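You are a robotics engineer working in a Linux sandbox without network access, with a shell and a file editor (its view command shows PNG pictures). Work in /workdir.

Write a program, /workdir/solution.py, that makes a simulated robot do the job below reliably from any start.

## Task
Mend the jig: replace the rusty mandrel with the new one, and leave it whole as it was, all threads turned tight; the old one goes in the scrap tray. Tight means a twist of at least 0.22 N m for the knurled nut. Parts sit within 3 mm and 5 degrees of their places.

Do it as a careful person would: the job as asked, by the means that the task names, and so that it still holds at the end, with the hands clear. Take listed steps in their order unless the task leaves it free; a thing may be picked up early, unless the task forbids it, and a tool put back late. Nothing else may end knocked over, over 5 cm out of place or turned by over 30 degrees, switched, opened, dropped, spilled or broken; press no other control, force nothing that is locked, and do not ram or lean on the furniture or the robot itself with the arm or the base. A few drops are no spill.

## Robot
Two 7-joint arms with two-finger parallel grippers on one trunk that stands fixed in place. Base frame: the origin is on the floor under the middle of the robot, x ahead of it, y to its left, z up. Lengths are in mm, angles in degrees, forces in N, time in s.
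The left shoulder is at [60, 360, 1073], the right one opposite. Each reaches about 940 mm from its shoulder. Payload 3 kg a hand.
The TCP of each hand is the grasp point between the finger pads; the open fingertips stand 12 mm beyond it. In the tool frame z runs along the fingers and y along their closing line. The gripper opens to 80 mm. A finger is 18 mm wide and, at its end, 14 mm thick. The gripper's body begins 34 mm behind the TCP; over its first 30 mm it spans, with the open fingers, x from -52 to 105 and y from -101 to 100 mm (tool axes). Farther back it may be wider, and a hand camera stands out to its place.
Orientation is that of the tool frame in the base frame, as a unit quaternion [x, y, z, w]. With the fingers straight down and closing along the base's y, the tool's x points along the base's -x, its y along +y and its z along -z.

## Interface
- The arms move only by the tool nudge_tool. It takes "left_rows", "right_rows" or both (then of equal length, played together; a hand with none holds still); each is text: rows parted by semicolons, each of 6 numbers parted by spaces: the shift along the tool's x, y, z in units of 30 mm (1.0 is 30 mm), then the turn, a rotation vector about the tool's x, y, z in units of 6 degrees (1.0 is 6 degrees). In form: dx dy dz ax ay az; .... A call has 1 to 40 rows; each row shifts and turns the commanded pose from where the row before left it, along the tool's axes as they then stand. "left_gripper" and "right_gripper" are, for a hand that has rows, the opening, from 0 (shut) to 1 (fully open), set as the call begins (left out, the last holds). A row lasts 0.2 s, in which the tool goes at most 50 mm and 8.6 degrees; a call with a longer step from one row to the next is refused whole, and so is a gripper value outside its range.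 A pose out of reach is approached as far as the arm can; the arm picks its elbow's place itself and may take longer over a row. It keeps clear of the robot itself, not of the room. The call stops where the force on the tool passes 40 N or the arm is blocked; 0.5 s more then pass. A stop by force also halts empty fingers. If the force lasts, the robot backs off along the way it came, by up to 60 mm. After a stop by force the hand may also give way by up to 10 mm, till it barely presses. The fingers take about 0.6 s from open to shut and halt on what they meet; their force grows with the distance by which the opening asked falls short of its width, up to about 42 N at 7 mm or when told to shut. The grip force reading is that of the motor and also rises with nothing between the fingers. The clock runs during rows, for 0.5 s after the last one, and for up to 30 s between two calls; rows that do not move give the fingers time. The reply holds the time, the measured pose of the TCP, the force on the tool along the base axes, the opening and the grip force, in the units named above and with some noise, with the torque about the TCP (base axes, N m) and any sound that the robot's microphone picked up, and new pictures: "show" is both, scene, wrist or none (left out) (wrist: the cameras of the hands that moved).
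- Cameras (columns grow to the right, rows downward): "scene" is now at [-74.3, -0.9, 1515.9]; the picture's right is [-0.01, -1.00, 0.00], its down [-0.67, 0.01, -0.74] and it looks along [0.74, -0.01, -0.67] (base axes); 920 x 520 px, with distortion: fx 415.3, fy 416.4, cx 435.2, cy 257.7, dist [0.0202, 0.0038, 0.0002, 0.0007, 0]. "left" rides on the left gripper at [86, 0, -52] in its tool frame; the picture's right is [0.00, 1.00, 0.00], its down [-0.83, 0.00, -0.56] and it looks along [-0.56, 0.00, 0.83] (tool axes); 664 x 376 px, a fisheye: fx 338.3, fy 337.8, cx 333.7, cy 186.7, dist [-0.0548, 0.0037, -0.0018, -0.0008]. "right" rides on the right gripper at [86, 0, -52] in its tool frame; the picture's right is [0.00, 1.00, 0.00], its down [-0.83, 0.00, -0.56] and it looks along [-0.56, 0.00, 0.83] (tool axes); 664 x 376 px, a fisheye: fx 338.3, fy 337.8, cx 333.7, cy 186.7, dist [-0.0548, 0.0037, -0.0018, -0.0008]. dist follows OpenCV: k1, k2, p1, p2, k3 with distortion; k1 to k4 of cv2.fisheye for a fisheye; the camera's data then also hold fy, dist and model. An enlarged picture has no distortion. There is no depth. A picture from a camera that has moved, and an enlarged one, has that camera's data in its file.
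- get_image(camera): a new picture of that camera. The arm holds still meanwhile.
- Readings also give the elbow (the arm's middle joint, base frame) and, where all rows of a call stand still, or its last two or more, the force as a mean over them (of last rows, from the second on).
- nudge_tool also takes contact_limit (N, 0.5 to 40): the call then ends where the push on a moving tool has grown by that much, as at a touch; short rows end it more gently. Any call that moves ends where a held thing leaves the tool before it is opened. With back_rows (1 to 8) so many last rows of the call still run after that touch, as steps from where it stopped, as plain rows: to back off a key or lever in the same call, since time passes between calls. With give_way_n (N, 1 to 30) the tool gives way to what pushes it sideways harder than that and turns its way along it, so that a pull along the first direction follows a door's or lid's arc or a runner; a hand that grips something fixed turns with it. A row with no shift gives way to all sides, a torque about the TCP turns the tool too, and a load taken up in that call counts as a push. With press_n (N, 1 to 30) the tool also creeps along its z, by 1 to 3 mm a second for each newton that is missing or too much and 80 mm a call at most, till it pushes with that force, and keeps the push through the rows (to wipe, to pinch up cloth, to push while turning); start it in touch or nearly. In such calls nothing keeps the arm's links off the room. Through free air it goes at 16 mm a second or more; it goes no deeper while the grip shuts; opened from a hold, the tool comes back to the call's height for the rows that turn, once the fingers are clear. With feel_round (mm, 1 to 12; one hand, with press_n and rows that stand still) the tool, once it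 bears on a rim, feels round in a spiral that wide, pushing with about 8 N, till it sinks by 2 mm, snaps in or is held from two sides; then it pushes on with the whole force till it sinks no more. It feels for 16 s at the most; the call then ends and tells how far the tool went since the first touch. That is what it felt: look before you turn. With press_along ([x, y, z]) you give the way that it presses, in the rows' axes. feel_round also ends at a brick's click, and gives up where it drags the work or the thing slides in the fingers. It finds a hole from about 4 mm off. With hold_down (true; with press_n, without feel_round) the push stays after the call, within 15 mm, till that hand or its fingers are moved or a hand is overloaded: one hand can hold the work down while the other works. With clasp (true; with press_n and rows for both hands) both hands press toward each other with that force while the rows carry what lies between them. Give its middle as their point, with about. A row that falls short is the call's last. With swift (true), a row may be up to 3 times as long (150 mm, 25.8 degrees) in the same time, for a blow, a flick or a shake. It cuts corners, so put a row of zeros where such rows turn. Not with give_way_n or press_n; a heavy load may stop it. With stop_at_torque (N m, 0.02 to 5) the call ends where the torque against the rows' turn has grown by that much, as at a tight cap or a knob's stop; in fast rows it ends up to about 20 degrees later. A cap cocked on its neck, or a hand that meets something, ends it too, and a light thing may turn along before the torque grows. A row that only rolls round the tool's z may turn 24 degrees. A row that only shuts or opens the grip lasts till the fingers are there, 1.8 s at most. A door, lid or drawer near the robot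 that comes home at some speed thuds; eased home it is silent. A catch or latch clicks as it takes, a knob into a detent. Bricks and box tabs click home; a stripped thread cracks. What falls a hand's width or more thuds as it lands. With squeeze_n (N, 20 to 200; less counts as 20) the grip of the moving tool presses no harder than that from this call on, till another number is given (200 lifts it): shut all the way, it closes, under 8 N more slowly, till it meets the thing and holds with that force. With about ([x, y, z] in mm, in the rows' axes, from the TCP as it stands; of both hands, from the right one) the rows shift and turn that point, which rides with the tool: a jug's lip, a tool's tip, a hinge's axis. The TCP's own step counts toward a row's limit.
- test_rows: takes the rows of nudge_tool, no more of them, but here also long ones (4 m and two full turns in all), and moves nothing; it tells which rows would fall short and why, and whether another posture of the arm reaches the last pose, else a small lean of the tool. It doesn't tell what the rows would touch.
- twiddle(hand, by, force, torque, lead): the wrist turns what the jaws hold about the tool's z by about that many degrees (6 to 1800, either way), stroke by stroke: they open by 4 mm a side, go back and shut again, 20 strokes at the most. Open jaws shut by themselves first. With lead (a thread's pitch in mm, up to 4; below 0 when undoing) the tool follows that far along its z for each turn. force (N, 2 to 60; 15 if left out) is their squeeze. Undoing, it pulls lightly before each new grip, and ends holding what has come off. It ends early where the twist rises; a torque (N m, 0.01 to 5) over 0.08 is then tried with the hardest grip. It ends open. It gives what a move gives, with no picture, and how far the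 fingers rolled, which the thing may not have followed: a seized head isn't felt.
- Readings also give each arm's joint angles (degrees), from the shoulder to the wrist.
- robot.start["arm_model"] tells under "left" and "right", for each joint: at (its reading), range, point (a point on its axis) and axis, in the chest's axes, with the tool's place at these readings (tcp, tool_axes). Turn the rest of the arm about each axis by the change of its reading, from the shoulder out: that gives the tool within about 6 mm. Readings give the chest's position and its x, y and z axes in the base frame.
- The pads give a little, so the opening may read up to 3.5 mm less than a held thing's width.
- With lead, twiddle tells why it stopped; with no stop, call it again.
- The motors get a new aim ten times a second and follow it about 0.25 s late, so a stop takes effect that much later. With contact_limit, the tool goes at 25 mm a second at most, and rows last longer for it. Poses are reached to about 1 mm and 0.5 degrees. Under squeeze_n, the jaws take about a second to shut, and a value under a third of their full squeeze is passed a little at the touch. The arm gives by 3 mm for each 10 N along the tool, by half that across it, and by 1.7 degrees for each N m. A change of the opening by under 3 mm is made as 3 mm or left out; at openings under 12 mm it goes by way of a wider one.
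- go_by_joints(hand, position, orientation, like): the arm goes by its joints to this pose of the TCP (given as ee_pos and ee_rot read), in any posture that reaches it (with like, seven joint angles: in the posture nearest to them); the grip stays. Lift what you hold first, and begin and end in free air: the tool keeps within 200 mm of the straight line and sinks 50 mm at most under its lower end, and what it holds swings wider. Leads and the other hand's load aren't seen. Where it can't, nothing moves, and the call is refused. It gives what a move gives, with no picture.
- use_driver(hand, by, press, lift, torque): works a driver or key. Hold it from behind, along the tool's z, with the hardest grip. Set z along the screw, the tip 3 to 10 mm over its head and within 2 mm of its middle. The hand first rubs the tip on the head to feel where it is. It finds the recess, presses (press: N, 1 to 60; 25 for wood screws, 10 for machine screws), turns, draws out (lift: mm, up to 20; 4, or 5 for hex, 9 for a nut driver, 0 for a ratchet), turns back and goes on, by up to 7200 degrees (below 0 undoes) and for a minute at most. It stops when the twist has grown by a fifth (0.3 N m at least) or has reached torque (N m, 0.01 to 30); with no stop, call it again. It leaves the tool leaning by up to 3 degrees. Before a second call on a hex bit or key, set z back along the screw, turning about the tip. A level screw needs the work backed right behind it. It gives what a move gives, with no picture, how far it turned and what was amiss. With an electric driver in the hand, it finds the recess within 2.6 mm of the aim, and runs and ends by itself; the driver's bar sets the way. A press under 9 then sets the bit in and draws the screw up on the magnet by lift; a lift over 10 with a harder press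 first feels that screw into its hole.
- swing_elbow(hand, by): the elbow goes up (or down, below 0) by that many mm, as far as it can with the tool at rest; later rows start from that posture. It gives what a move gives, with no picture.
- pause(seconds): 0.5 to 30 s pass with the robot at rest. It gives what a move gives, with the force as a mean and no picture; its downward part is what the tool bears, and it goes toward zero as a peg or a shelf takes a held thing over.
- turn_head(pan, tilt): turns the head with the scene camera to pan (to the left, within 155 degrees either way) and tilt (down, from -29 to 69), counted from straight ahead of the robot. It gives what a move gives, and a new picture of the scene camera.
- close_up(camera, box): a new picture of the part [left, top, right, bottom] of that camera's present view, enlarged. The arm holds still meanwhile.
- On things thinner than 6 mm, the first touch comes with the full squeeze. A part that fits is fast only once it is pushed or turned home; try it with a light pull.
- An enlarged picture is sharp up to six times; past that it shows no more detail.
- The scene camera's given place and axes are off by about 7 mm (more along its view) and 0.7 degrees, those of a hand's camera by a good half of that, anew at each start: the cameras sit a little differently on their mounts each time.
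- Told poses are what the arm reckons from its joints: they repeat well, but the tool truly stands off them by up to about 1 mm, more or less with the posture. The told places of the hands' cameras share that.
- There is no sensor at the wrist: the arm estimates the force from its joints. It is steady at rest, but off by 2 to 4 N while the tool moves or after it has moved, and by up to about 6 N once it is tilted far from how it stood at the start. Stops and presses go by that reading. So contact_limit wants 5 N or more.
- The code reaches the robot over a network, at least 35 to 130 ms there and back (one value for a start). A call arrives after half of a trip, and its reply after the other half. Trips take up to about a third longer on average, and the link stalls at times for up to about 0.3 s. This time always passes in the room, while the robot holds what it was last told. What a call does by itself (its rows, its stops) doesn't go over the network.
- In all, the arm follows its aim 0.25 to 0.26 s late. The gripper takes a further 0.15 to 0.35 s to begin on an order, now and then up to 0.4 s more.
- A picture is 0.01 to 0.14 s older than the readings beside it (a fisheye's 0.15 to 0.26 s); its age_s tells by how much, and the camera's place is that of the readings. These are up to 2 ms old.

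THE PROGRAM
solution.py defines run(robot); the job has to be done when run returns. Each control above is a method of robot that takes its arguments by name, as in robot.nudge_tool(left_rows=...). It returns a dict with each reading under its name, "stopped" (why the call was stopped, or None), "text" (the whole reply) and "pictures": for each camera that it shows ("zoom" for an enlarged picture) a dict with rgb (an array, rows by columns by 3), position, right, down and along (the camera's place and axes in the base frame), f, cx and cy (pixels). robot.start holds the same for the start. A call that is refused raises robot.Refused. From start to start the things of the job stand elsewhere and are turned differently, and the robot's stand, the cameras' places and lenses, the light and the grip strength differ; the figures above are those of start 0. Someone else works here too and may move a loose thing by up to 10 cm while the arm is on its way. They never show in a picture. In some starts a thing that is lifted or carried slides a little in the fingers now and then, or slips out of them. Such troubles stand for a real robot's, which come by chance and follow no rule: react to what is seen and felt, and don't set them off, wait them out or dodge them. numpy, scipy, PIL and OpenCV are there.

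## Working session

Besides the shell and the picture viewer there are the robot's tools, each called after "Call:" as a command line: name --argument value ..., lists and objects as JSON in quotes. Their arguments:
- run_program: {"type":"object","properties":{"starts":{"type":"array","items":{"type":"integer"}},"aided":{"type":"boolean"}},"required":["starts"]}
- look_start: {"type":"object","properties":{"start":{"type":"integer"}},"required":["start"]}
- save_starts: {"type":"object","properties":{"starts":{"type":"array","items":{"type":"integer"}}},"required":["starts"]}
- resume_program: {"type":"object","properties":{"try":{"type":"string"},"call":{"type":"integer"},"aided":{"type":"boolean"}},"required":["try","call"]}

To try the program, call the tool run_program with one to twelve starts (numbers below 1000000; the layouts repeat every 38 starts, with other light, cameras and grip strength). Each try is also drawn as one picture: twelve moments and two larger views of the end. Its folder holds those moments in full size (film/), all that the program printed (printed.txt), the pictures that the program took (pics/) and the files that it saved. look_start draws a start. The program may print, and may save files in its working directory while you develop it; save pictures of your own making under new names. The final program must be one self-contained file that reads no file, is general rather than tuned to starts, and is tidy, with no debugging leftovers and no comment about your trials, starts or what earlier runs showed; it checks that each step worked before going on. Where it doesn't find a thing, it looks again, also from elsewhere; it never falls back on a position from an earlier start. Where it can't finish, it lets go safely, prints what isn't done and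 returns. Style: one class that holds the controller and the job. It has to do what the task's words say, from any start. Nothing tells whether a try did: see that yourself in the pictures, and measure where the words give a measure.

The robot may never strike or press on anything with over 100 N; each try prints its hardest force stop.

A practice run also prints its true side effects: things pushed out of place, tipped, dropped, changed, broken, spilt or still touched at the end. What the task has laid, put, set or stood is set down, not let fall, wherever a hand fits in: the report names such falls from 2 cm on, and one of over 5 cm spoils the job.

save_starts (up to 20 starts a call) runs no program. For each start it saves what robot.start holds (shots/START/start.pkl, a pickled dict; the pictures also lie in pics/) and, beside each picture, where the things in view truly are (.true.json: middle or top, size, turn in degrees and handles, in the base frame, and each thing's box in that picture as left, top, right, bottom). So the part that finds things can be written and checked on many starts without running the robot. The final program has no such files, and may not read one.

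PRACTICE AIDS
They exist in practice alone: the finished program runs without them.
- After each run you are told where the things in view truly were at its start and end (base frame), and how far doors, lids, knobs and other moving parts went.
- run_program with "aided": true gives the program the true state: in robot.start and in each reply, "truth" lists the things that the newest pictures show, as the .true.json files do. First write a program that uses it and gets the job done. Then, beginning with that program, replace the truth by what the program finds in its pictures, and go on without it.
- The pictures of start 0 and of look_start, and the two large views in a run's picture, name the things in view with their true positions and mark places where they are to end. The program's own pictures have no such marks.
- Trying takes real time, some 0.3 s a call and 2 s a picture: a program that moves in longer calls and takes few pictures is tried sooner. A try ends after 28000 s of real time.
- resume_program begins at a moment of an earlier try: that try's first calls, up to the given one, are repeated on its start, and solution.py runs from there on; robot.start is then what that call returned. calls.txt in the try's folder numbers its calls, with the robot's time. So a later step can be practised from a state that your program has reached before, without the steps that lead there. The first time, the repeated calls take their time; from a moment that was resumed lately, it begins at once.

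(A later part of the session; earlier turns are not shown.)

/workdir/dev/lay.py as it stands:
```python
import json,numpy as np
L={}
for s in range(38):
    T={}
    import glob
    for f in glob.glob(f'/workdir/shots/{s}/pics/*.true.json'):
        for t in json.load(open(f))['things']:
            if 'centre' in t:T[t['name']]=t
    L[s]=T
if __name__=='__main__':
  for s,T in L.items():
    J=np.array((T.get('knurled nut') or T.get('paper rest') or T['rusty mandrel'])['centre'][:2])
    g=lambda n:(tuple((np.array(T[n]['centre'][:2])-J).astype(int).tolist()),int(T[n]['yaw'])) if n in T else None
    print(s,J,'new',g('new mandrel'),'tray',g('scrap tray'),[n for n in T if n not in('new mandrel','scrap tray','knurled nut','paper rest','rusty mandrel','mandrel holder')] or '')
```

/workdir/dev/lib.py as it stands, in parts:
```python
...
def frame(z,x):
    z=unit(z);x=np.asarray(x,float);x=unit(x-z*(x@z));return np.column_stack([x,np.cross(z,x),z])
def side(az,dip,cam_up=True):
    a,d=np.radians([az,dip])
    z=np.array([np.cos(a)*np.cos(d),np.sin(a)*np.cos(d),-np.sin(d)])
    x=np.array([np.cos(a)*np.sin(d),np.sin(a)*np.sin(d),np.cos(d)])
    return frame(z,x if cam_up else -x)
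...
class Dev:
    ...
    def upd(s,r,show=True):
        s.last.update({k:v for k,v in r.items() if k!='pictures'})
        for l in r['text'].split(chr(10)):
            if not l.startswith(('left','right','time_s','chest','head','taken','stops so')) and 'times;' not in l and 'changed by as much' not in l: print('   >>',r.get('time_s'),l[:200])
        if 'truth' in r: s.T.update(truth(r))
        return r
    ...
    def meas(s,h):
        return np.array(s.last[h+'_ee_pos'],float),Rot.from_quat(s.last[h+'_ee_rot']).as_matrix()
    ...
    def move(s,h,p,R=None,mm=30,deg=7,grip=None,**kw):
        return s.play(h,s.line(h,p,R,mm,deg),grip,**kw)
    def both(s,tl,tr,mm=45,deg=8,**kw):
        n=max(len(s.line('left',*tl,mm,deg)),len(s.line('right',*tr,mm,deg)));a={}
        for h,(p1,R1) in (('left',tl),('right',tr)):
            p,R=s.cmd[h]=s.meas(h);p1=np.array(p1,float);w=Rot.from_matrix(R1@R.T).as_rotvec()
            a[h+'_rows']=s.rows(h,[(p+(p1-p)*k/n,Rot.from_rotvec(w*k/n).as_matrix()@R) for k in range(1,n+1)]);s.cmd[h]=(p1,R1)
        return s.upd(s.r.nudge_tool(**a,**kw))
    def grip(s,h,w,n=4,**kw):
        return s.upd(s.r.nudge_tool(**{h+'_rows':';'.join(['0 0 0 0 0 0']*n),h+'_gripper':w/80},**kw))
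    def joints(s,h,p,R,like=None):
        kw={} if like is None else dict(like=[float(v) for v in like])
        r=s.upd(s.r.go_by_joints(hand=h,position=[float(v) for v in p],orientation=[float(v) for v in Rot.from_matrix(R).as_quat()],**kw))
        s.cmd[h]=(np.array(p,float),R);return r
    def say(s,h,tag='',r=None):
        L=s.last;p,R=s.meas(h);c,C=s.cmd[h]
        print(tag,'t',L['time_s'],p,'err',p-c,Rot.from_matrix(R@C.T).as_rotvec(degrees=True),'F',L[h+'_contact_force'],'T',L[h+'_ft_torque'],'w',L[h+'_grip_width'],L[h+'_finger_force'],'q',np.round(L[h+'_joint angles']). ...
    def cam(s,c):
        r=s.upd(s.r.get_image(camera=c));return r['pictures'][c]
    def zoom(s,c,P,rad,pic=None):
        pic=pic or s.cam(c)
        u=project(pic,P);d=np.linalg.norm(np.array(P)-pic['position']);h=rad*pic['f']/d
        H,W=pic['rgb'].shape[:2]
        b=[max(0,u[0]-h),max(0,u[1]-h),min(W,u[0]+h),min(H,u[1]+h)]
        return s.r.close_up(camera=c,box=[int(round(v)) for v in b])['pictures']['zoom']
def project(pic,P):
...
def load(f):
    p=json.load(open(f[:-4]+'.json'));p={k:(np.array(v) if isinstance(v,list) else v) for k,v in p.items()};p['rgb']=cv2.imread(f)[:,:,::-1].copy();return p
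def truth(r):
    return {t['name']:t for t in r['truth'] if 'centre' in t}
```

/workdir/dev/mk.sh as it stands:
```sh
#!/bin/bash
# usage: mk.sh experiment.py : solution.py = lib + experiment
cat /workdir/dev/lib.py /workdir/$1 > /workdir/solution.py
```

View /workdir/dev/m.png

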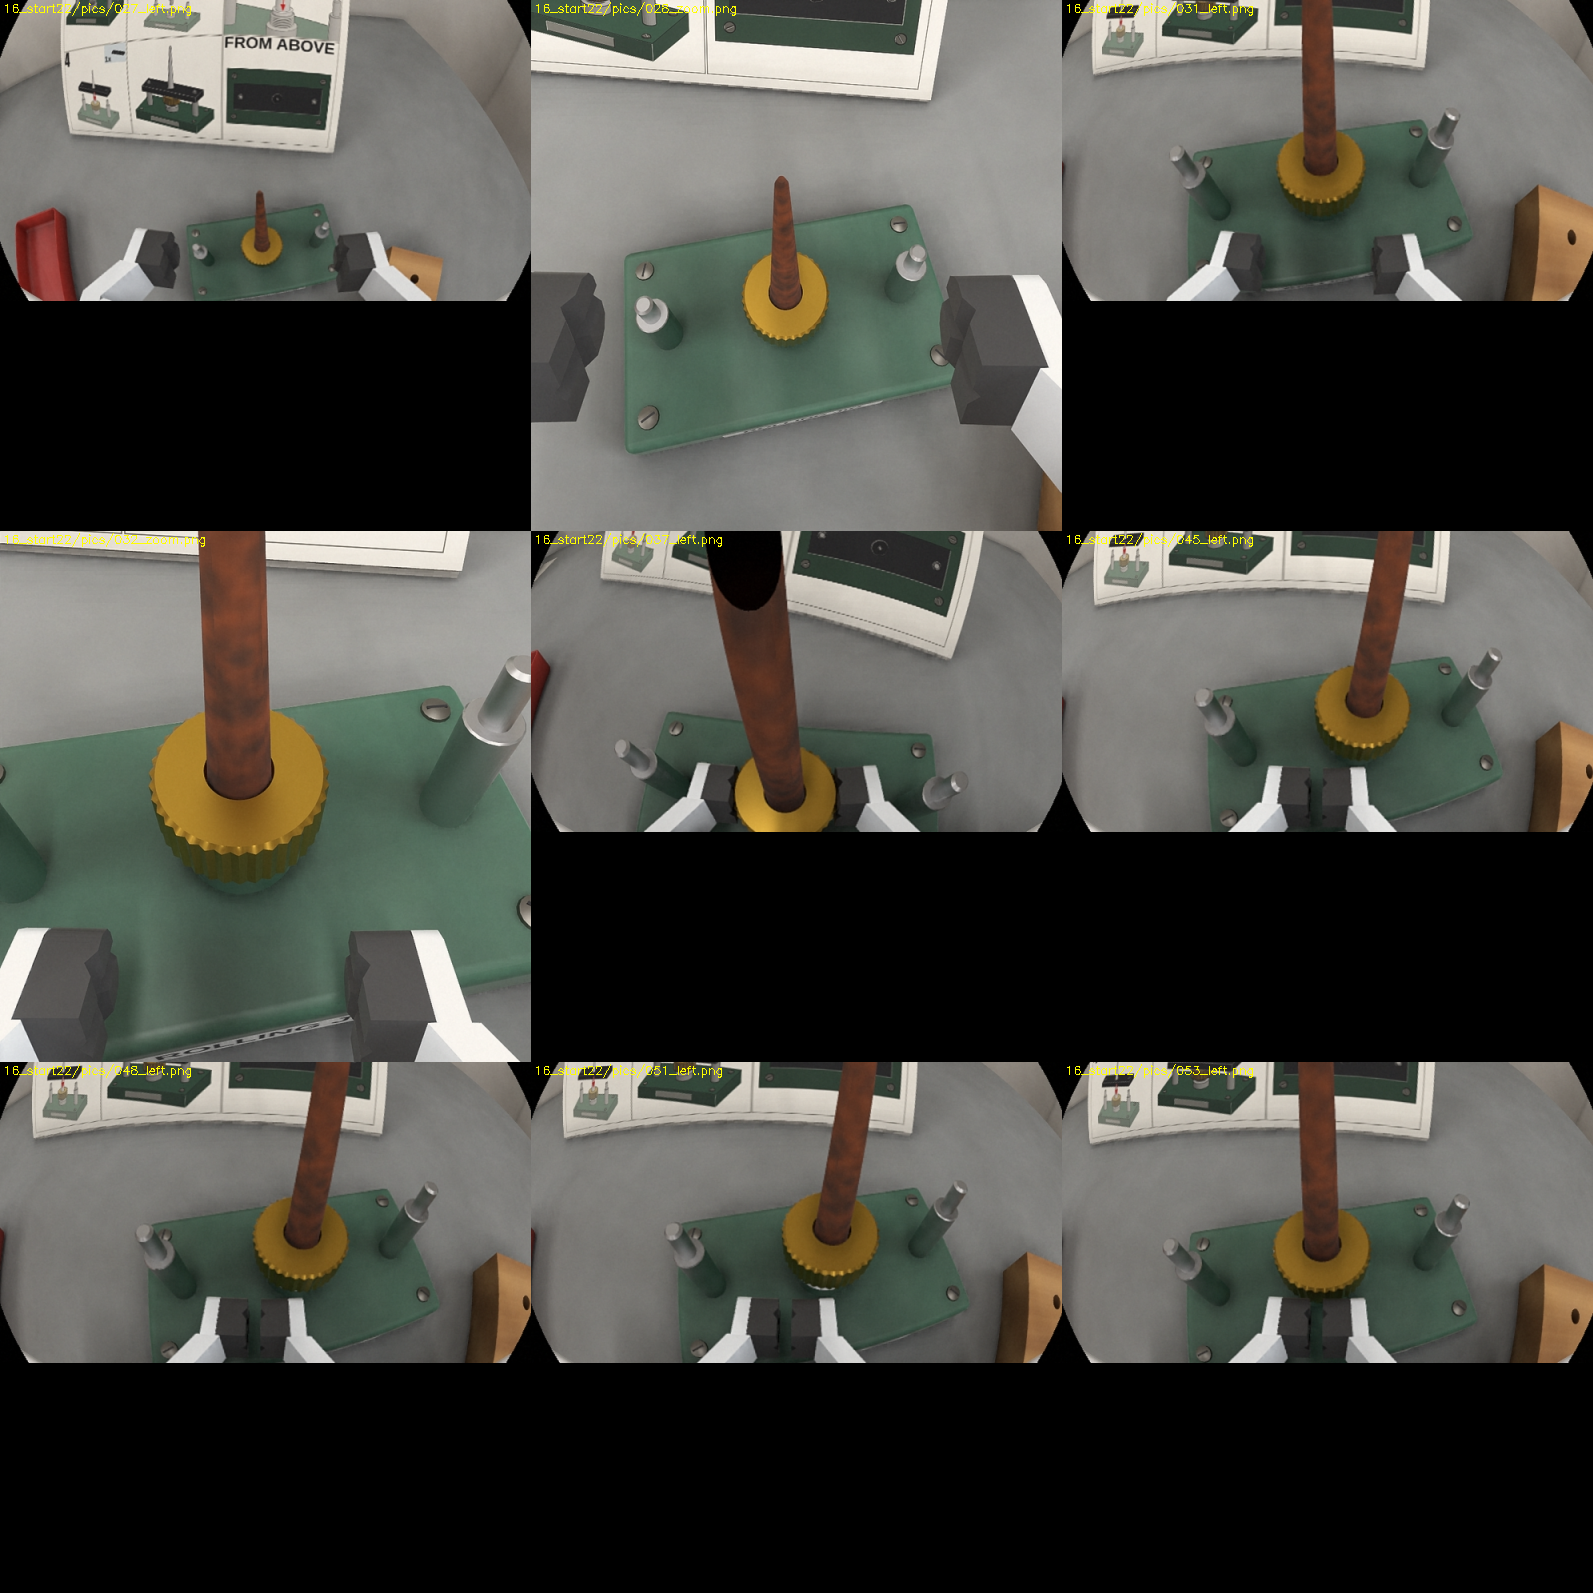

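```bash
cd /workdir; cat > dev/e14.py <<'E'
def run(robot):
    d=Dev(robot);J=np.array([785,-80,764.]);h='left'
    def at(az,dz=0,back=0,left=0):
        R=side(az,20);a=np.radians(az);f=np.array([np.cos(a),np.sin(a),0])
        return J+[0,0,3+dz]-f*(3+back)+R[:,1]*-left,R
    def arc(a,b,step,dz=0):
        n=int(np.ceil(abs(b-a)/step));return [at(a+(b-a)*k/n,dz) for k in range(1,n+1)]
    def nut():
        d.cam(h);t=truth(d.last)['knurled nut'];print('   nut',t['centre'],t['yaw'],t['tilt'])
    def sync(): d.cmd[h]=d.meas(h)
    A=-11;b=29.3;dz=2
    d.move(h,*at(A,dz,b+4,8))
    for k in range(2):
        d.move(h,*at(A,dz,b+4,12));d.move(h,*at(A,dz,b-3,12))
        for y in (6,2,-2,-6,-12):
            r=d.move(h,*at(A,dz,b-3,y));print(y,r['left_contact_force'],r['stopped']);nut()
        d.move(h,*at(A,dz,b+4,-12))
    d.move(h,*at(A,6,36));d.grip(h,42,4);d.move(h,*at(A,6),mm=10);d.grip(h,0,1);r=d.move(h,*at(A,14),mm=2,contact_limit=7);d.say(h,'pull');nut()
E
dev/mk.sh dev/e14.py
```

```text
(no output)
```

Call:
resume_program --try "016_start22" --call 42 --aided true

```text
start 22: the program ran to its end; ended at 93 s after 33 calls; force stops 1, the hardest at 40 N; side effects: rol nut is still touched; picture: runs/017_start22/film.png
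truly, at the start (base frame, mm): new mandrel middle [661.0, -192.0, 798.0], turned -122.0 degrees; paper rest middle [785.0, -80.0, 782.0], turned -90.0 degrees; knurled nut middle [785.0, -80.0, 764.0], turned -90.0 degrees; rusty mandrel middle [785.0, -80.0, 810.0], turned -90.0 degrees; scrap tray top [758.0, 209.0, 724.0], turned -77.0 degrees; scrap tray middle [758.0, 209.0, 735.0], turned -77.0 degrees; mandrel holder middle [687.0, -208.0, 735.0], turned -122.0 degrees; top plate middle [680.0, 530.0, 732.0], turned -90.0 degrees; catch tray middle [795.0, 485.0, 731.0], turned -90.0 degrees
truly, at the end (base frame, mm): new mandrel middle [661.0, -192.0, 798.0], turned -122.0 degrees; paper rest middle [610.0, -21.0, 726.0], turned -90.0 degrees; knurled nut middle [785.0, -80.0, 779.0], turned 15.0 degrees; rusty mandrel middle [785.0, -80.0, 810.0], turned -90.0 degrees; mandrel holder middle [687.0, -208.0, 735.0], turned -122.0 degrees; leaflet middle [1046.0, -17.0, 853.0], turned -106.0 degrees; scrap tray middle [758.0, 209.0, 735.0], turned -77.0 degrees
6 [-9.0, 4.1, 1.3] None
   nut [785.0, -80.0, 770.0] -107.0 0
2 [-8.5, 5.9, 1.5] None
   nut [785.0, -80.0, 770.0] -99.0 0
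-2 [-10.3, 6.5, 1.2] None
   nut [785.0, -80.0, 770.0] -91.0 0
-6 [-7.1, 5.1, 0.3] None
   nut [785.0, -80.0, 770.0] -70.0 2
-12 [-6.9, 1.5, -0.3] None
   nut [785.0, -80.0, 770.0] -46.0 0
6 [-7.7, 3.3, 1.7] None
   nut [785.0, -80.0, 770.0] -40.0 0
2 [-6.8, 4.0, 1.4] None
   nut [785.0, -80.0, 770.0] -37.0 0
-2 [-8.7, 4.0, 0.6] None
   nut [785.0, -80.0, 770.0] -15.0 0
-6 [-8.9, 6.2, 0.8] None
   nut [785.0, -80.0, 770.0] -8.0 0
-12 [-6.6, 2.4, 0.7] None
   nut [785.0, -80.0, 770.0] 15.0 0
pull t 92.8 [782.3 -79.7 781.3] err [ 0.24 -0.27  0.3 ] [ 0.05  0.22 -0.05] F [-2.7, 1.1, -4.1] T [0.22, -0.54, -0.18] w 35.0 42.9 q [  39   70  -12   60 -127   23  -31] 
   nut [785.0, -80.0, 779.0] 15.0 0
```

```bash
cd /workdir; cat > dev/e15.py <<'E'
def run(robot):
    d=Dev(robot);D=side(0,90,False)
    d.both(([450,380,1020],D),([450,-380,1020],D))
    d.upd(robot.turn_head(pan=0,tilt=42))
    T=d.T;J=np.array(T['knurled nut']['centre']);M=np.array(T['new mandrel']['centre']);base={}
    def show(tag):
        o=[]
        for h,n in (('left','paper rest'),('right','new mandrel')):
            p,R=d.meas(h);t=d.T[n];v=t['centre']-p;v0=base.setdefault(n,v)
            o.append('%s %d w%.1f'%(np.round(v-v0).astype(int),t['tilt'],d.last[h+'_grip_width']))
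        print(tag,d.last['time_s'],*o,(d.last['stopped'] or '')[:20])
    th=np.radians(25);R=frame([0,-np.sin(th),-np.cos(th)],[0,1,0]);G=J+[0,46,27.5]
    az=np.degrees(np.arctan2(M[1]+360,M[0]-60))-24;Q=side(az,20);f=side(az,0)[:,2];H=M+[0,0,8]-Q[:,2]*3
    d.move('left',G+[0,30,140],R,mm=45,grip=62);d.zoom('left',J+[0,0,10],110)
    d.move('left',G+[0,0,30]);d.move('left',G,mm=10);d.grip('left',0,1);d.move('left',G+[0,0,115],mm=15);d.move('left',G+[-100,120,115])
    h='right';d.joints(h,H-f*40+[0,0,110],Q,like=[30,50,0,90,-130,40,-25]);d.zoom(h,M-[0,0,30],90)
    M2=np.array(d.T['new mandrel']['centre']);H=H+M2-M
    d.move(h,H-f*40,grip=30);d.zoom(h,M2,70);M3=np.array(d.T['new mandrel']['centre']);H=H+M3-M2
    d.move(h,H,mm=10,contact_limit=10);print('moved',M3-M,np.round(d.last['right_joint angles']).astype(int),np.round(d.meas(h)[0]-H,1));d.grip(h,0,1,show='wrist');d.cam('left');show('g')
    G=G+[-100,120,115]
    d.both((G,R),(H+[0,0,60],Q),mm=12,show='wrist');show('l')
    for k in range(4):
        d.both((G+[-60,60,0],R),(H+[-80,-60,80],Q),mm=10,show='wrist');show('c')
        d.both((G,R),(H+[0,0,60],Q),mm=10,show='wrist');show('b')
    d.upd(robot.pause(seconds=10));d.cam('left');d.cam('right');d.cam('scene');show('e');print(d.T['new mandrel']['centre'],d.T['paper rest']['centre'])
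E
dev/mk.sh dev/e15.py
```

```text
(no output)
```

Call:
run_program --starts '[2,3,4,6,10,11,12,13,14,15,18,19]' --aided true

```text
start 2: the program ran to its end; ended at 60 s after 32 calls; force stops 0; side effects: rol mandrel is still touched; rol rest is still touched; picture: runs/018_start2/film.png
truly, at the start (base frame, mm): new mandrel middle [655.0, -162.0, 798.0], turned -95.0 degrees; paper rest middle [735.0, -30.0, 782.0], turned -90.0 degrees; knurled nut middle [735.0, -30.0, 764.0], turned -90.0 degrees; rusty mandrel middle [735.0, -30.0, 810.0], turned -90.0 degrees; scrap tray top [767.0, 250.0, 724.0], turned -88.0 degrees; mandrel holder middle [685.0, -165.0, 735.0], turned -95.0 degrees; scrap tray middle [767.0, 250.0, 735.0], turned -88.0 degrees
truly, at the end (base frame, mm): new mandrel middle [655.0, -162.0, 859.0], turned -94.0 degrees; paper rest middle [635.0, 90.0, 897.0], turned -90.0 degrees; knurled nut middle [735.0, -30.0, 764.0], turned -90.0 degrees; rusty mandrel middle [735.0, -30.0, 810.0], turned -90.0 degrees; scrap tray top [767.0, 250.0, 724.0], turned -88.0 degrees; mandrel holder middle [685.0, -164.0, 735.0], turned -95.0 degrees; scrap tray middle [767.0, 250.0, 735.0], turned -88.0 degrees; leaflet middle [1020.0, -62.0, 853.0], turned -85.0 degrees
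moved [0. 0. 0.] [  39   36  -14  122 -141   47   -8] [-0.3 -0.4 -0.2]
g 24.2 [0 0 0] 0 w39.5 [0 0 0] 1 w8.7 
l 26.2 [0 0 0] 0 w39.5 [0 0 0] 1 w8.7 
c 29.0 [-1  0  0] 1 w39.5 [0 0 0] 1 w8.7 
b 31.8 [0 0 0] 0 w39.5 [0 0 0] 1 w8.7 
c 34.6 [-1  0  0] 1 w39.5 [0 1 0] 1 w8.7 
b 37.5 [0 0 0] 1 w39.5 [0 0 0] 1 w8.7 
c 40.3 [ 0  0 -1] 0 w39.5 [0 1 0] 1 w8.7 
b 43.1 [0 0 0] 1 w39.5 [0 0 0] 1 w8.7 
c 45.9 [-1  0  0] 1 w39.5 [0 0 0] 0 w8.7 
b 48.7 [-1  0 -1] 1 w39.5 [0 0 0] 1 w8.7 
e 59.3 [-1  0  0] 1 w39.5 [0 0 0] 1 w8.7 
[655.0, -162.0, 859.0] [635.0, 90.0, 897.0]

start 3: the program ran to its end; ended at 62 s after 32 calls; force stops 0; side effects: rol mandrel on the floor; rol rest is still touched; picture: runs/018_start3/film.png
truly, at the start (base frame, mm): new mandrel middle [693.0, -205.0, 798.0], turned -99.0 degrees; paper rest middle [735.0, -30.0, 782.0], turned -90.0 degrees; knurled nut middle [735.0, -30.0, 764.0], turned -90.0 degrees; rusty mandrel middle [735.0, -30.0, 810.0], turned -90.0 degrees; scrap tray top [723.0, 214.0, 724.0], turned -86.0 degrees; mandrel holder middle [723.0, -210.0, 735.0], turned -99.0 degrees; scrap tray middle [723.0, 214.0, 735.0], turned -86.0 degrees
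truly, at the end (base frame, mm): new mandrel middle [547.0, -268.0, 6.0], turned 160.0 degrees; paper rest middle [636.0, 90.0, 896.0], turned -90.0 degrees; knurled nut middle [735.0, -30.0, 764.0], turned -90.0 degrees; rusty mandrel middle [735.0, -30.0, 810.0], turned -90.0 degrees; scrap tray top [723.0, 214.0, 724.0], turned -86.0 degrees; mandrel holder middle [723.0, -210.0, 735.0], turned -99.0 degrees; scrap tray middle [723.0, 214.0, 735.0], turned -86.0 degrees; leaflet middle [1004.0, 25.0, 853.0], turned -74.0 degrees
moved [0. 0. 0.] [  34   39  -15  117 -140   44   -9] [-0.1 -0.3 -0. ]
g 26.2 [0 0 0] 0 w39.7 [0 0 0] 2 w8.5 
l 27.9 [0 0 0] 0 w39.7 [1 0 0] 1 w8.5 
c 30.8 [-1  0  0] 0 w39.7 [1 0 0] 1 w8.5 
b 33.6 [0 0 0] 0 w39.7 [1 0 0] 1 w8.5 
   >> 36.6 stopped in row 11 (right hand): the held thing left the tool; the commanded pose is now the measured one
c 36.6 [-1  0 -1] 0 w39.7 [ -34  -16 -100] 34 w0.0 stopped in row 11 (r
   >> 39.4 heard: thud, thud
b 39.4 [ 0  0 -2] 2 w39.7 [-147  -64 -852] 94 w0.0 
c 42.3 [-1  0 -2] 2 w39.7 [ -66   -4 -872] 94 w0.0 
b 45.1 [ 0  1 -2] 2 w39.7 [-146  -64 -851] 94 w0.0 
c 48.0 [ 0  0 -2] 2 w39.7 [ -67   -4 -873] 94 w0.0 
b 50.8 [ 0  0 -1] 2 w39.7 [-146  -64 -852] 94 w0.0 
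e 61.5 [ 0  0 -1] 2 w39.7 [-146  -64 -852] 94 w0.0 
[547.0, -268.0, 6.0] [636.0, 90.0, 896.0]

start 4: the program ran to its end; ended at 60 s after 32 calls; force stops 0; side effects: rol mandrel is still touched; rol rest is still touched; picture: runs/018_start4/film.png
truly, at the start (base frame, mm): new mandrel middle [820.0, -338.0, 798.0], turned -53.0 degrees; paper rest middle [735.0, -80.0, 782.0], turned -90.0 degrees; knurled nut middle [735.0, -80.0, 764.0], turned -90.0 degrees; rusty mandrel middle [735.0, -80.0, 810.0], turned -90.0 degrees; scrap tray top [823.0, 93.0, 724.0], turned -97.0 degrees; scrap tray middle [823.0, 93.0, 735.0], turned -97.0 degrees; catch tray middle [745.0, 485.0, 731.0], turned -90.0 degrees; top plate middle [630.0, 530.0, 732.0], turned -90.0 degrees
truly, at the end (base frame, mm): new mandrel middle [819.0, -338.0, 857.0], turned -53.0 degrees; paper rest middle [634.0, 39.0, 892.0], turned -90.0 degrees; knurled nut middle [735.0, -80.0, 764.0], turned -90.0 degrees; rusty mandrel middle [735.0, -80.0, 810.0], turned -90.0 degrees; scrap tray top [823.0, 93.0, 724.0], turned -97.0 degrees; mandrel holder middle [844.0, -319.0, 735.0], turned -53.0 degrees; scrap tray middle [823.0, 93.0, 735.0], turned -97.0 degrees; leaflet middle [1082.0, -119.0, 853.0], turned -85.0 degrees
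moved [0. 0. 0.] [  16   51  -13   92 -134   34  -19] [ 0.2 -0.6  0.3]
g 24.3 [0 0 0] 0 w39.6 [0 0 0] 1 w8.6 
l 26.0 [0 0 1] 0 w39.6 [0 0 0] 1 w8.9 
c 28.9 [0 0 0] 0 w39.6 [0 0 0] 1 w8.9 
b 31.7 [0 0 0] 0 w39.6 [0 0 0] 1 w8.9 
c 34.5 [ 1  0 -2] 3 w39.6 [0 0 0] 1 w8.9 
b 37.3 [ 0  0 -3] 3 w39.6 [0 0 1] 1 w8.9 
c 40.1 [ 0  0 -2] 3 w39.6 [-1  0  0] 1 w8.9 
b 43.0 [ 1  0 -2] 3 w39.6 [0 1 1] 1 w8.9 
c 45.8 [ 1  0 -6] 6 w39.6 [-1  0  0] 1 w8.9 
b 48.6 [ 0  0 -5] 6 w39.6 [0 0 1] 1 w8.9 
e 59.2 [ 0  0 -5] 6 w39.6 [0 0 0] 1 w8.9 
[819.0, -338.0, 857.0] [634.0, 39.0, 892.0]

start 6: the program ran to its end; ended at 58 s after 32 calls; force stops 0; side effects: rol mandrel is still touched; rol rest is still touched; picture: runs/018_start6/film.png
truly, at the start (base frame, mm): new mandrel middle [729.0, -294.0, 798.0], turned -57.0 degrees; paper rest middle [735.0, -80.0, 782.0], turned -90.0 degrees; knurled nut middle [735.0, -80.0, 764.0], turned -90.0 degrees; rusty mandrel middle [735.0, -80.0, 810.0], turned -90.0 degrees; scrap tray top [832.0, 122.0, 724.0], turned -111.0 degrees; mandrel holder middle [754.0, -278.0, 735.0], turned -57.0 degrees
truly, at the end (base frame, mm): new mandrel middle [728.0, -294.0, 857.0], turned -50.0 degrees; paper rest middle [634.0, 40.0, 899.0], turned -90.0 degrees; knurled nut middle [735.0, -80.0, 764.0], turned -90.0 degrees; rusty mandrel middle [735.0, -80.0, 810.0], turned -90.0 degrees; scrap tray top [832.0, 122.0, 724.0], turned -111.0 degrees; mandrel holder middle [754.0, -278.0, 735.0], turned -57.0 degrees; scrap tray middle [832.0, 122.0, 735.0], turned -111.0 degrees
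moved [0. 0. 0.] [  28   42  -18  112 -139   41   -8] [-0.   0.1  0.1]
g 23.3 [0 0 0] 0 w39.8 [0 0 0] 0 w8.6 
l 24.9 [0 0 0] 0 w39.8 [-1  0  0] 1 w8.6 
c 27.7 [-1  0  0] 0 w39.8 [0 0 0] 1 w8.6 
b 30.5 [0 0 0] 0 w39.8 [0 0 0] 1 w8.6 
c 33.2 [0 0 0] 0 w39.8 [ 0  0 -1] 1 w8.6 
b 36.0 [ 0  0 -1] 1 w39.8 [-1  0 -1] 1 w8.2 
c 38.8 [ 0  0 -1] 0 w39.8 [-1  0 -1] 0 w8.2 
b 41.6 [-1 -1  0] 0 w39.8 [-1  0 -2] 0 w8.2 
c 44.3 [ 0  0 -1] 0 w39.8 [-1  0 -1] 1 w8.2 
b 47.1 [0 0 0] 1 w39.8 [-1  1 -1] 1 w8.2 
e 57.6 [0 0 0] 1 w39.8 [-1  1 -1] 0 w8.2 
[728.0, -294.0, 857.0] [634.0, 40.0, 899.0]

start 10: the program ran to its end; ended at 58 s after 32 calls; force stops 0; side effects: rol mandrel is still touched; rol rest is still touched; picture: runs/018_start10/film.png
truly, at the start (base frame, mm): new mandrel middle [755.0, -264.0, 798.0], turned -69.0 degrees; paper rest middle [735.0, -30.0, 782.0], turned -90.0 degrees; knurled nut middle [735.0, -30.0, 764.0], turned -90.0 degrees; rusty mandrel middle [735.0, -30.0, 810.0], turned -90.0 degrees; scrap tray top [712.0, 172.0, 724.0], turned -117.0 degrees; scrap tray middle [712.0, 172.0, 735.0], turned -117.0 degrees; mandrel holder middle [783.0, -254.0, 735.0], turned -69.0 degrees
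truly, at the end (base frame, mm): new mandrel middle [755.0, -264.0, 858.0], turned -69.0 degrees; paper rest middle [635.0, 92.0, 897.0], turned -89.0 degrees; knurled nut middle [735.0, -30.0, 764.0], turned -90.0 degrees; rusty mandrel middle [735.0, -30.0, 810.0], turned -90.0 degrees; scrap tray top [712.0, 172.0, 724.0], turned -117.0 degrees; mandrel holder middle [783.0, -253.0, 735.0], turned -70.0 degrees; scrap tray middle [712.0, 172.0, 735.0], turned -117.0 degrees; leaflet middle [1069.0, 49.0, 853.0], turned -76.0 degrees
moved [0. 0. 0.] [  29   45  -18  106 -138   38  -10] [-0.1 -0.6 -0. ]
g 23.4 [0 0 0] 0 w39.8 [0 0 0] 1 w8.6 
l 25.0 [0 0 1] 0 w39.8 [-1  0  0] 1 w8.6 
c 27.8 [0 0 0] 1 w39.8 [-1  0 -1] 0 w8.6 
b 30.6 [0 0 0] 0 w39.8 [0 0 0] 0 w8.6 
c 33.4 [-1  1  0] 1 w39.8 [-1  0  0] 1 w8.6 
b 36.1 [0 0 0] 0 w39.8 [-1 -1  0] 1 w8.6 
c 38.9 [-1  1  0] 0 w39.8 [0 0 0] 0 w8.6 
b 41.7 [-1  0  0] 0 w39.8 [-1 -1  0] 0 w8.6 
c 44.5 [-1  1  0] 1 w39.8 [0 0 0] 1 w8.6 
b 47.2 [0 1 1] 0 w39.8 [ 0 -1  0] 0 w8.6 
e 57.8 [0 1 0] 0 w39.8 [ 0 -1  0] 1 w8.6 
[755.0, -264.0, 858.0] [635.0, 92.0, 897.0]

start 11: the program ran to its end; ended at 58 s after 32 calls; force stops 0; side effects: rol mandrel is still touched; rol rest is still touched; picture: runs/018_start11/film.png
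truly, at the start (base frame, mm): new mandrel middle [702.0, -235.0, 798.0], turned -102.0 degrees; paper rest middle [735.0, -30.0, 782.0], turned -90.0 degrees; knurled nut middle [735.0, -30.0, 764.0], turned -90.0 degrees; rusty mandrel middle [735.0, -30.0, 810.0], turned -90.0 degrees; scrap tray top [696.0, 241.0, 724.0], turned -76.0 degrees; mandrel holder middle [731.0, -242.0, 735.0], turned -102.0 degrees; scrap tray middle [696.0, 241.0, 735.0], turned -76.0 degrees
truly, at the end (base frame, mm): new mandrel middle [702.0, -236.0, 857.0], turned -100.0 degrees; paper rest middle [636.0, 90.0, 898.0], turned -89.0 degrees; knurled nut middle [735.0, -30.0, 764.0], turned -90.0 degrees; rusty mandrel middle [735.0, -30.0, 810.0], turned -90.0 degrees; scrap tray top [696.0, 241.0, 724.0], turned -76.0 degrees; mandrel holder middle [731.0, -242.0, 735.0], turned -102.0 degrees; scrap tray middle [696.0, 241.0, 735.0], turned -76.0 degrees; leaflet middle [1041.0, -21.0, 853.0], turned -70.0 degrees
moved [0. 0. 0.] [  33   40  -16  116 -140   44   -8] [ 0.  -0.5 -0. ]
g 23.4 [0 0 0] 0 w39.6 [0 0 0] 0 w8.5 
l 25.2 [0 0 0] 1 w39.6 [0 0 0] 0 w8.5 
c 28.0 [1 0 1] 1 w39.6 [ 0 -1  0] 1 w8.5 
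b 30.8 [0 0 0] 1 w39.6 [0 0 0] 0 w8.5 
c 33.6 [ 1  0 -1] 1 w39.6 [0 0 0] 1 w8.5 
b 36.4 [1 0 0] 1 w39.6 [ 0  0 -1] 2 w8.5 
c 39.2 [0 0 0] 1 w39.6 [1 0 0] 2 w8.5 
b 42.0 [0 1 0] 1 w39.6 [ 0  0 -1] 2 w8.5 
c 44.8 [0 0 1] 1 w39.6 [0 0 0] 2 w8.5 
b 47.6 [1 1 0] 0 w39.6 [ 0 -1  0] 2 w8.5 
e 58.2 [1 1 0] 0 w39.6 [ 0 -1  0] 2 w8.5 
[702.0, -236.0, 857.0] [636.0, 90.0, 898.0]

start 12: the program ran to its end; ended at 61 s after 32 calls; force stops 0; side effects: rol mandrel is still touched; rol rest is still touched; picture: runs/018_start12/film.png
truly, at the start (base frame, mm): new mandrel middle [722.0, -253.0, 798.0], turned -102.0 degrees; paper rest middle [735.0, -30.0, 782.0], turned -90.0 degrees; knurled nut middle [735.0, -30.0, 764.0], turned -90.0 degrees; rusty mandrel middle [735.0, -30.0, 810.0], turned -90.0 degrees; scrap tray top [801.0, 225.0, 724.0], turned -122.0 degrees; mandrel holder middle [751.0, -259.0, 735.0], turned -102.0 degrees; scrap tray middle [801.0, 225.0, 735.0], turned -122.0 degrees
truly, at the end (base frame, mm): new mandrel middle [721.0, -253.0, 858.0], turned -102.0 degrees; paper rest middle [635.0, 89.0, 898.0], turned -90.0 degrees; knurled nut middle [735.0, -30.0, 764.0], turned -90.0 degrees; rusty mandrel middle [735.0, -30.0, 810.0], turned -90.0 degrees; scrap tray top [801.0, 225.0, 724.0], turned -122.0 degrees; mandrel holder middle [751.0, -259.0, 735.0], turned -102.0 degrees; scrap tray middle [801.0, 225.0, 735.0], turned -122.0 degrees; leaflet middle [1065.0, -13.0, 853.0], turned -81.0 degrees
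moved [0. 0. 0.] [  31   41  -17  113 -140   42   -9] [-0.2  0.3  0.4]
g 25.4 [0 0 0] 0 w39.6 [0 0 0] 1 w8.4 
l 27.2 [0 0 0] 0 w39.6 [0 0 0] 1 w8.4 
c 30.1 [0 0 0] 0 w39.6 [0 0 0] 1 w8.4 
b 33.0 [0 0 0] 0 w39.6 [0 0 0] 1 w8.4 
c 35.8 [ 0 -1  0] 1 w39.6 [-1  1  0] 0 w8.4 
b 38.7 [0 0 1] 0 w39.6 [0 0 0] 1 w8.4 
c 41.5 [0 0 0] 1 w39.6 [0 0 0] 1 w8.4 
b 44.4 [0 0 1] 0 w39.6 [-1  0  0] 1 w8.4 
c 47.2 [0 0 0] 1 w39.6 [-1  0  0] 1 w8.4 
b 50.1 [0 0 0] 0 w39.6 [-1  0  0] 1 w8.4 
e 60.7 [0 0 0] 0 w39.6 [-1  0  0] 1 w8.4 
[721.0, -253.0, 858.0] [635.0, 89.0, 898.0]

start 13: the program ran to its end; ended at 58 s after 32 calls; force stops 0; side effects: rol mandrel is still touched; rol rest is still touched; picture: runs/018_start13/film.png
truly, at the start (base frame, mm): new mandrel middle [754.0, -233.0, 798.0], turned -107.0 degrees; paper rest middle [735.0, -30.0, 782.0], turned -90.0 degrees; knurled nut middle [735.0, -30.0, 764.0], turned -90.0 degrees; rusty mandrel middle [735.0, -30.0, 810.0], turned -90.0 degrees; scrap tray top [746.0, 136.0, 724.0], turned -114.0 degrees; scrap tray middle [746.0, 136.0, 735.0], turned -114.0 degrees; mandrel holder middle [782.0, -242.0, 735.0], turned -107.0 degrees
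truly, at the end (base frame, mm): new mandrel middle [754.0, -232.0, 858.0], turned -108.0 degrees; paper rest middle [636.0, 89.0, 897.0], turned -90.0 degrees; knurled nut middle [735.0, -30.0, 764.0], turned -90.0 degrees; rusty mandrel middle [735.0, -30.0, 810.0], turned -90.0 degrees; scrap tray top [746.0, 136.0, 724.0], turned -114.0 degrees; mandrel holder middle [782.0, -242.0, 735.0], turned -107.0 degrees; scrap tray middle [746.0, 136.0, 735.0], turned -114.0 degrees; leaflet middle [1039.0, -160.0, 853.0], turned -99.0 degrees
moved [0. 0. 0.] [  30   45  -17  105 -138   38  -12] [-0.5 -0.2  0.1]
g 23.0 [0 0 0] 1 w39.8 [0 0 0] 1 w8.4 
l 24.7 [0 0 0] 0 w39.8 [0 0 0] 0 w8.4 
c 27.5 [0 0 0] 0 w39.8 [0 0 0] 1 w8.4 
b 30.2 [0 0 0] 1 w39.8 [0 0 0] 1 w8.4 
c 33.0 [1 0 1] 0 w39.8 [0 0 0] 1 w8.4 
b 35.8 [1 0 1] 1 w39.8 [-1  0  0] 0 w8.4 
c 38.5 [0 0 0] 0 w39.8 [0 0 0] 0 w8.4 
b 41.3 [1 0 0] 1 w39.8 [0 0 0] 0 w8.3 
c 44.1 [0 0 0] 1 w39.8 [0 0 1] 1 w8.3 
b 47.0 [0 0 0] 0 w39.8 [0 0 0] 0 w8.3 
e 57.5 [0 0 0] 0 w39.8 [0 0 0] 0 w8.3 
[754.0, -232.0, 858.0] [636.0, 89.0, 897.0]

start 14: the program ran to its end; ended at 58 s after 32 calls; force stops 0; side effects: rol mandrel is still touched; rol rest is still touched; picture: runs/018_start14/film.png
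truly, at the start (base frame, mm): new mandrel middle [807.0, -206.0, 798.0], turned -108.0 degrees; paper rest middle [735.0, -30.0, 782.0], turned -90.0 degrees; knurled nut middle [735.0, -30.0, 764.0], turned -90.0 degrees; rusty mandrel middle [735.0, -30.0, 810.0], turned -90.0 degrees; scrap tray top [669.0, 205.0, 724.0], turned -105.0 degrees; scrap tray middle [669.0, 205.0, 735.0], turned -105.0 degrees; mandrel holder middle [835.0, -215.0, 735.0], turned -108.0 degrees; catch tray middle [745.0, 535.0, 731.0], turned -90.0 degrees
truly, at the end (base frame, mm): new mandrel middle [806.0, -206.0, 858.0], turned -109.0 degrees; paper rest middle [635.0, 89.0, 898.0], turned -90.0 degrees; knurled nut middle [735.0, -30.0, 764.0], turned -90.0 degrees; rusty mandrel middle [735.0, -30.0, 810.0], turned -90.0 degrees; scrap tray top [669.0, 205.0, 724.0], turned -105.0 degrees; mandrel holder middle [835.0, -215.0, 735.0], turned -109.0 degrees; scrap tray middle [669.0, 205.0, 735.0], turned -105.0 degrees; leaflet middle [1083.0, 6.0, 853.0], turned -78.0 degrees
moved [0. 0. 0.] [  23   51  -10   92 -135   35  -21] [-0.1 -0.5 -0.3]
g 23.2 [0 0 0] 0 w39.5 [0 0 0] 1 w8.6 
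l 24.9 [-1  0  0] 0 w39.5 [0 0 0] 1 w8.6 
c 27.7 [-1  0 -1] 0 w39.5 [0 1 0] 1 w8.6 
b 30.5 [-1  0  0] 0 w39.5 [0 0 0] 1 w8.6 
c 33.3 [-1  0  0] 0 w39.5 [-1  1  0] 1 w8.6 
b 36.1 [0 0 0] 0 w39.5 [0 0 1] 1 w8.6 
c 38.9 [-2  0  0] 1 w39.5 [0 0 0] 1 w8.6 
b 41.7 [-1  0  0] 0 w39.5 [0 1 1] 1 w8.6 
c 44.5 [-1  0  0] 0 w39.5 [0 0 0] 1 w8.6 
b 47.2 [0 0 0] 0 w39.5 [0 1 0] 1 w8.6 
e 57.8 [0 0 0] 0 w39.5 [0 1 0] 1 w8.6 
[806.0, -206.0, 858.0] [635.0, 89.0, 898.0]

start 15: the program ran to its end; ended at 60 s after 32 calls; force stops 0; side effects: rol mandrel is still touched; picture: runs/018_start15/film.png
truly, at the start (base frame, mm): new mandrel middle [715.0, -262.0, 798.0], turned -126.0 degrees; paper rest middle [735.0, -30.0, 782.0], turned -90.0 degrees; knurled nut middle [735.0, -30.0, 764.0], turned -90.0 degrees; rusty mandrel middle [735.0, -30.0, 810.0], turned -90.0 degrees; scrap tray top [726.0, 267.0, 724.0], turned -67.0 degrees; mandrel holder middle [740.0, -280.0, 735.0], turned -126.0 degrees; scrap tray middle [726.0, 267.0, 735.0], turned -67.0 degrees
truly, at the end (base frame, mm): new mandrel middle [715.0, -263.0, 859.0], turned -120.0 degrees; paper rest middle [735.0, -30.0, 782.0], turned -90.0 degrees; knurled nut middle [735.0, -30.0, 764.0], turned -90.0 degrees; rusty mandrel middle [735.0, -30.0, 810.0], turned -90.0 degrees; scrap tray top [726.0, 267.0, 724.0], turned -67.0 degrees; mandrel holder middle [740.0, -279.0, 735.0], turned -126.0 degrees; scrap tray middle [726.0, 267.0, 735.0], turned -67.0 degrees; leaflet middle [1055.0, -130.0, 853.0], turned -84.0 degrees
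   >> 12.3 stopped in row 5 (left hand): the held thing left the tool; the commanded pose is now the measured one
moved [0. 0. 0.] [  30   40  -17  115 -140   42   -8] [ 0.2 -0.7 -0.2]
g 23.9 [0 0 0] 0 w0.0 [0 0 0] 1 w8.4 
l 25.7 [1 0 0] 0 w0.0 [0 0 0] 1 w8.4 
c 28.6 [ 61 -61  -2] 0 w0.0 [ 0 -1  0] 0 w8.4 
b 31.5 [2 0 0] 0 w0.0 [0 0 0] 1 w8.4 
c 34.3 [ 60 -60  -1] 0 w0.0 [0 0 0] 1 w8.4 
b 37.2 [1 0 0] 0 w0.0 [0 0 0] 1 w8.6 
c 40.0 [ 60 -60   0] 0 w0.0 [ 0 -1  0] 0 w8.6 
b 42.9 [ 1 -1 -1] 0 w0.0 [ 0  0 -1] 1 w8.6 
c 45.8 [ 60 -60  -1] 0 w0.0 [0 0 0] 1 w8.6 
b 48.6 [ 1  0 -1] 0 w0.0 [ 1 -1 -1] 0 w8.6 
e 59.3 [ 1  0 -1] 0 w0.0 [ 1 -1  0] 0 w8.6 
[715.0, -263.0, 859.0] [735.0, -30.0, 782.0]

start 18: the program ran to its end; ended at 59 s after 32 calls; force stops 0; side effects: rol mandrel is still touched; rol rest is still touched; picture: runs/018_start18/film.png
truly, at the start (base frame, mm): new mandrel middle [609.0, -252.0, 798.0], turned -121.0 degrees; paper rest middle [735.0, -30.0, 782.0], turned -90.0 degrees; knurled nut middle [735.0, -30.0, 764.0], turned -90.0 degrees; rusty mandrel middle [735.0, -30.0, 810.0], turned -90.0 degrees; scrap tray top [800.0, 154.0, 724.0], turned -96.0 degrees; mandrel holder middle [635.0, -268.0, 735.0], turned -121.0 degrees; scrap tray middle [800.0, 154.0, 735.0], turned -96.0 degrees
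truly, at the end (base frame, mm): new mandrel middle [609.0, -252.0, 857.0], turned -120.0 degrees; paper rest middle [635.0, 89.0, 898.0], turned -90.0 degrees; knurled nut middle [735.0, -30.0, 764.0], turned -90.0 degrees; rusty mandrel middle [735.0, -30.0, 810.0], turned -90.0 degrees; scrap tray top [800.0, 154.0, 724.0], turned -96.0 degrees; mandrel holder middle [635.0, -268.0, 735.0], turned -121.0 degrees; scrap tray middle [800.0, 154.0, 735.0], turned -96.0 degrees
moved [0. 0. 0.] [  36   30  -16  135 -142   53   -3] [-0.2 -0.2  0.1]
g 24.0 [0 0 0] 0 w39.7 [0 0 0] 0 w8.4 
l 25.7 [-1  0  1] 0 w39.7 [0 0 0] 0 w8.4 
c 28.6 [0 0 1] 0 w39.7 [1 0 0] 0 w8.4 
b 31.4 [-1  0  0] 0 w39.7 [0 0 0] 0 w8.4 
c 34.2 [-1  0  0] 0 w39.7 [0 0 0] 1 w8.4 
b 37.0 [0 0 1] 1 w39.7 [0 0 0] 0 w8.4 
c 39.8 [-1  0  1] 0 w39.7 [0 0 0] 1 w8.4 
b 42.6 [0 0 0] 0 w39.7 [0 0 0] 0 w8.4 
c 45.4 [-1  0  0] 0 w39.7 [1 0 0] 0 w8.4 
b 48.2 [-1  0  1] 0 w39.7 [0 0 0] 1 w8.4 
e 58.8 [-1  0  1] 0 w39.7 [0 0 0] 1 w8.4 
[609.0, -252.0, 857.0] [635.0, 89.0, 898.0]

start 19: the program ran to its end; ended at 59 s after 32 calls; force stops 0; side effects: rol mandrel is still touched; rol rest is still touched; picture: runs/018_start19/film.png
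truly, at the start (base frame, mm): new mandrel middle [822.0, -206.0, 798.0], turned -124.0 degrees; paper rest middle [785.0, -30.0, 782.0], turned -90.0 degrees; knurled nut middle [785.0, -30.0, 764.0], turned -90.0 degrees; rusty mandrel middle [785.0, -30.0, 810.0], turned -90.0 degrees; scrap tray top [809.0, 253.0, 724.0], turned -75.0 degrees; scrap tray middle [809.0, 253.0, 735.0], turned -75.0 degrees; mandrel holder middle [847.0, -223.0, 735.0], turned -124.0 degrees; catch tray middle [795.0, 535.0, 731.0], turned -90.0 degrees; top plate middle [680.0, 580.0, 732.0], turned -90.0 degrees
truly, at the end (base frame, mm): new mandrel middle [821.0, -207.0, 858.0], turned -124.0 degrees; paper rest middle [684.0, 89.0, 898.0], turned -90.0 degrees; knurled nut middle [785.0, -30.0, 764.0], turned -90.0 degrees; rusty mandrel middle [785.0, -30.0, 810.0], turned -90.0 degrees; scrap tray top [809.0, 253.0, 724.0], turned -75.0 degrees; mandrel holder middle [847.0, -223.0, 735.0], turned -124.0 degrees; scrap tray middle [809.0, 253.0, 735.0], turned -75.0 degrees; leaflet middle [1091.0, 99.0, 853.0], turned -75.0 degrees
moved [0. 0. 0.] [  21   53   -8   88 -134   34  -23] [ 0.5 -0.7  0.3]
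g 24.2 [0 0 0] 0 w39.7 [0 0 0] 0 w8.4 
l 25.9 [0 0 1] 0 w39.7 [0 0 0] 1 w8.4 
c 28.7 [0 1 1] 0 w39.7 [0 0 0] 1 w8.4 
b 31.5 [0 0 0] 0 w39.7 [0 0 0] 0 w8.4 
c 34.3 [0 1 1] 0 w39.7 [0 0 0] 1 w8.4 
b 37.1 [0 0 1] 0 w39.7 [0 0 0] 0 w8.4 
c 39.9 [0 0 0] 0 w39.7 [0 0 0] 1 w8.4 
b 42.7 [0 0 0] 0 w39.7 [-1  0  0] 0 w8.4 
c 45.5 [0 0 0] 0 w39.7 [-1  1  0] 0 w8.4 
b 48.3 [-1  0  0] 0 w39.7 [0 1 0] 0 w8.4 
e 59.0 [-1  1  0] 0 w39.7 [0 0 0] 0 w8.4 
[821.0, -207.0, 858.0] [684.0, 89.0, 898.0]
```

```bash
cd /workdir; cat > dev/edge.py <<'E'
import sys;sys.path.insert(0,'dev')
from lib import *
from lay import L
for s in range(38):
    st=pickle.load(open(f'shots/{s}/start.pkl','rb'));pic=st['pictures']['scene']
    J=np.array((L[s].get('knurled nut') or L[s].get('paper rest'))['centre'][:2])
    xs=np.arange(420,700,2.);out=[]
    for y in(-200,0,200):
        P=np.stack([xs,0*xs+y,0*xs+720],1);u=project(pic,P).astype(np.float32)
        c=cv2.remap(pic['rgb'],u[None,:,0],u[None,:,1],1)[0].astype(float)
        k=np.argmax((c[2:,2]-c[:-2,2]));out.append(int(xs[k+1]-J[0]))
    print(s,J.astype(int),out,end=' | ')
E
python dev/edge.py; cat runs/018_start2/pics/*zoom.json | head -c 900; ls runs/018_start2/pics | grep png | head -14 | tr '\n' ' '
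```

```text
0 [785 -30] [-179, -177, -175] | 1 [735 -30] [-173, -173, -175] | 2 [735 -30] [-171, -169, -169] | 3 [735 -30] [-191, -189, -97] | 4 [735 -80] [-197, -201, -207] | 5 [735 -30] [-181, -181, -181] | 6 [735 -80] [-183, -185, -187] | 7 [735 -30] [-203, -205, -151] | 8 [785 -30] [-183, -185, -187] | 9 [785 -80] [-185, -187, -189] | 10 [735 -30] [-175, -179, -179] | 11 [735 -30] [-207, -205, -131] | 12 [735 -30] [-195, -193, -191] | 13 [735 -30] [-189, -187, -185] | 14 [735 -30] [-205, -205, -207] | 15 [735 -30] [-197, -197, -197] | 16 [735 -30] [-189, -187, -183] | 17 [785 -30] [-181, -179, -95] | 18 [735 -30] [-187, -187, -191] | 19 [785 -30] [-193, -193, -195] | 20 [785 -80] [-183, -181, -181] | 21 [735 -30] [-205, -203, -201] | 22 [785 -80] [-175, -173, -97] | 23 [735 -80] [-189, -193, -197] | 24 [735 -30] [-183, -179, -177] | 25 [735 -30] [-191, -189, -189] | 26 [735 -30] [-193, -193, -193] | 27 [735 -30] [-197, -195, -195] | 28 [785 -80] [-203, -203, -205] | 29 [785 -80] [-173, -173, -97] | 30 [785 -80] [-211, -211, -211] | 31 [735 -30] [-187, -189, -191] | 32 [735 -80] [-203, -205, -209] | 33 [735 -30] [-185, -183, -83] | 34 [735 -80] [-173, -173, -175] | 35 [785 -80] [-203, -201, -201] | 36 [785 -80] [-181, -181, -181] | 37 [735 -80] [-181, -177, -173] | {"position": [733.9, 147.4, 941.9], "right": [1.0, -0.0042, 0.0029], "down": [-0.0045, -0.5156, 0.8568], "along": [-0.0021, -0.8568, -0.5156], "f": 581.7, "cx": 327.0, "cy": 459.6, "age_s": 0.234}{"position": [592.5, -154.8, 1015.8], "right": [-0.101, -0.9949, -0.0029], "down": [-0.8049, 0.0834, -0.5875], "along": [0.5848, -0.057, -0.8092], "f": 774.9, "cx": 324.6, "cy": 57.1, "age_s": 0.213}{"position": [592.9, -154.7, 906.0], "right": [-0.0997, -0.995, -0.0007], "down": [-0.8082, 0.0814, -0.5833], "along":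 [0.5805, -0.0577, -0.8123], "f": 434.9, "cx": 323.9, "cy": 295.1, "age_s": 0.204}000_left.png 000_right.png 000_scene.png 002_scene.png 004_left.png 005_zoom.png 015_right.png 016_zoom.png 018_right.png 019_zoom.png 021_right.png 023_left.png 024_left.png 024_right.png 
```

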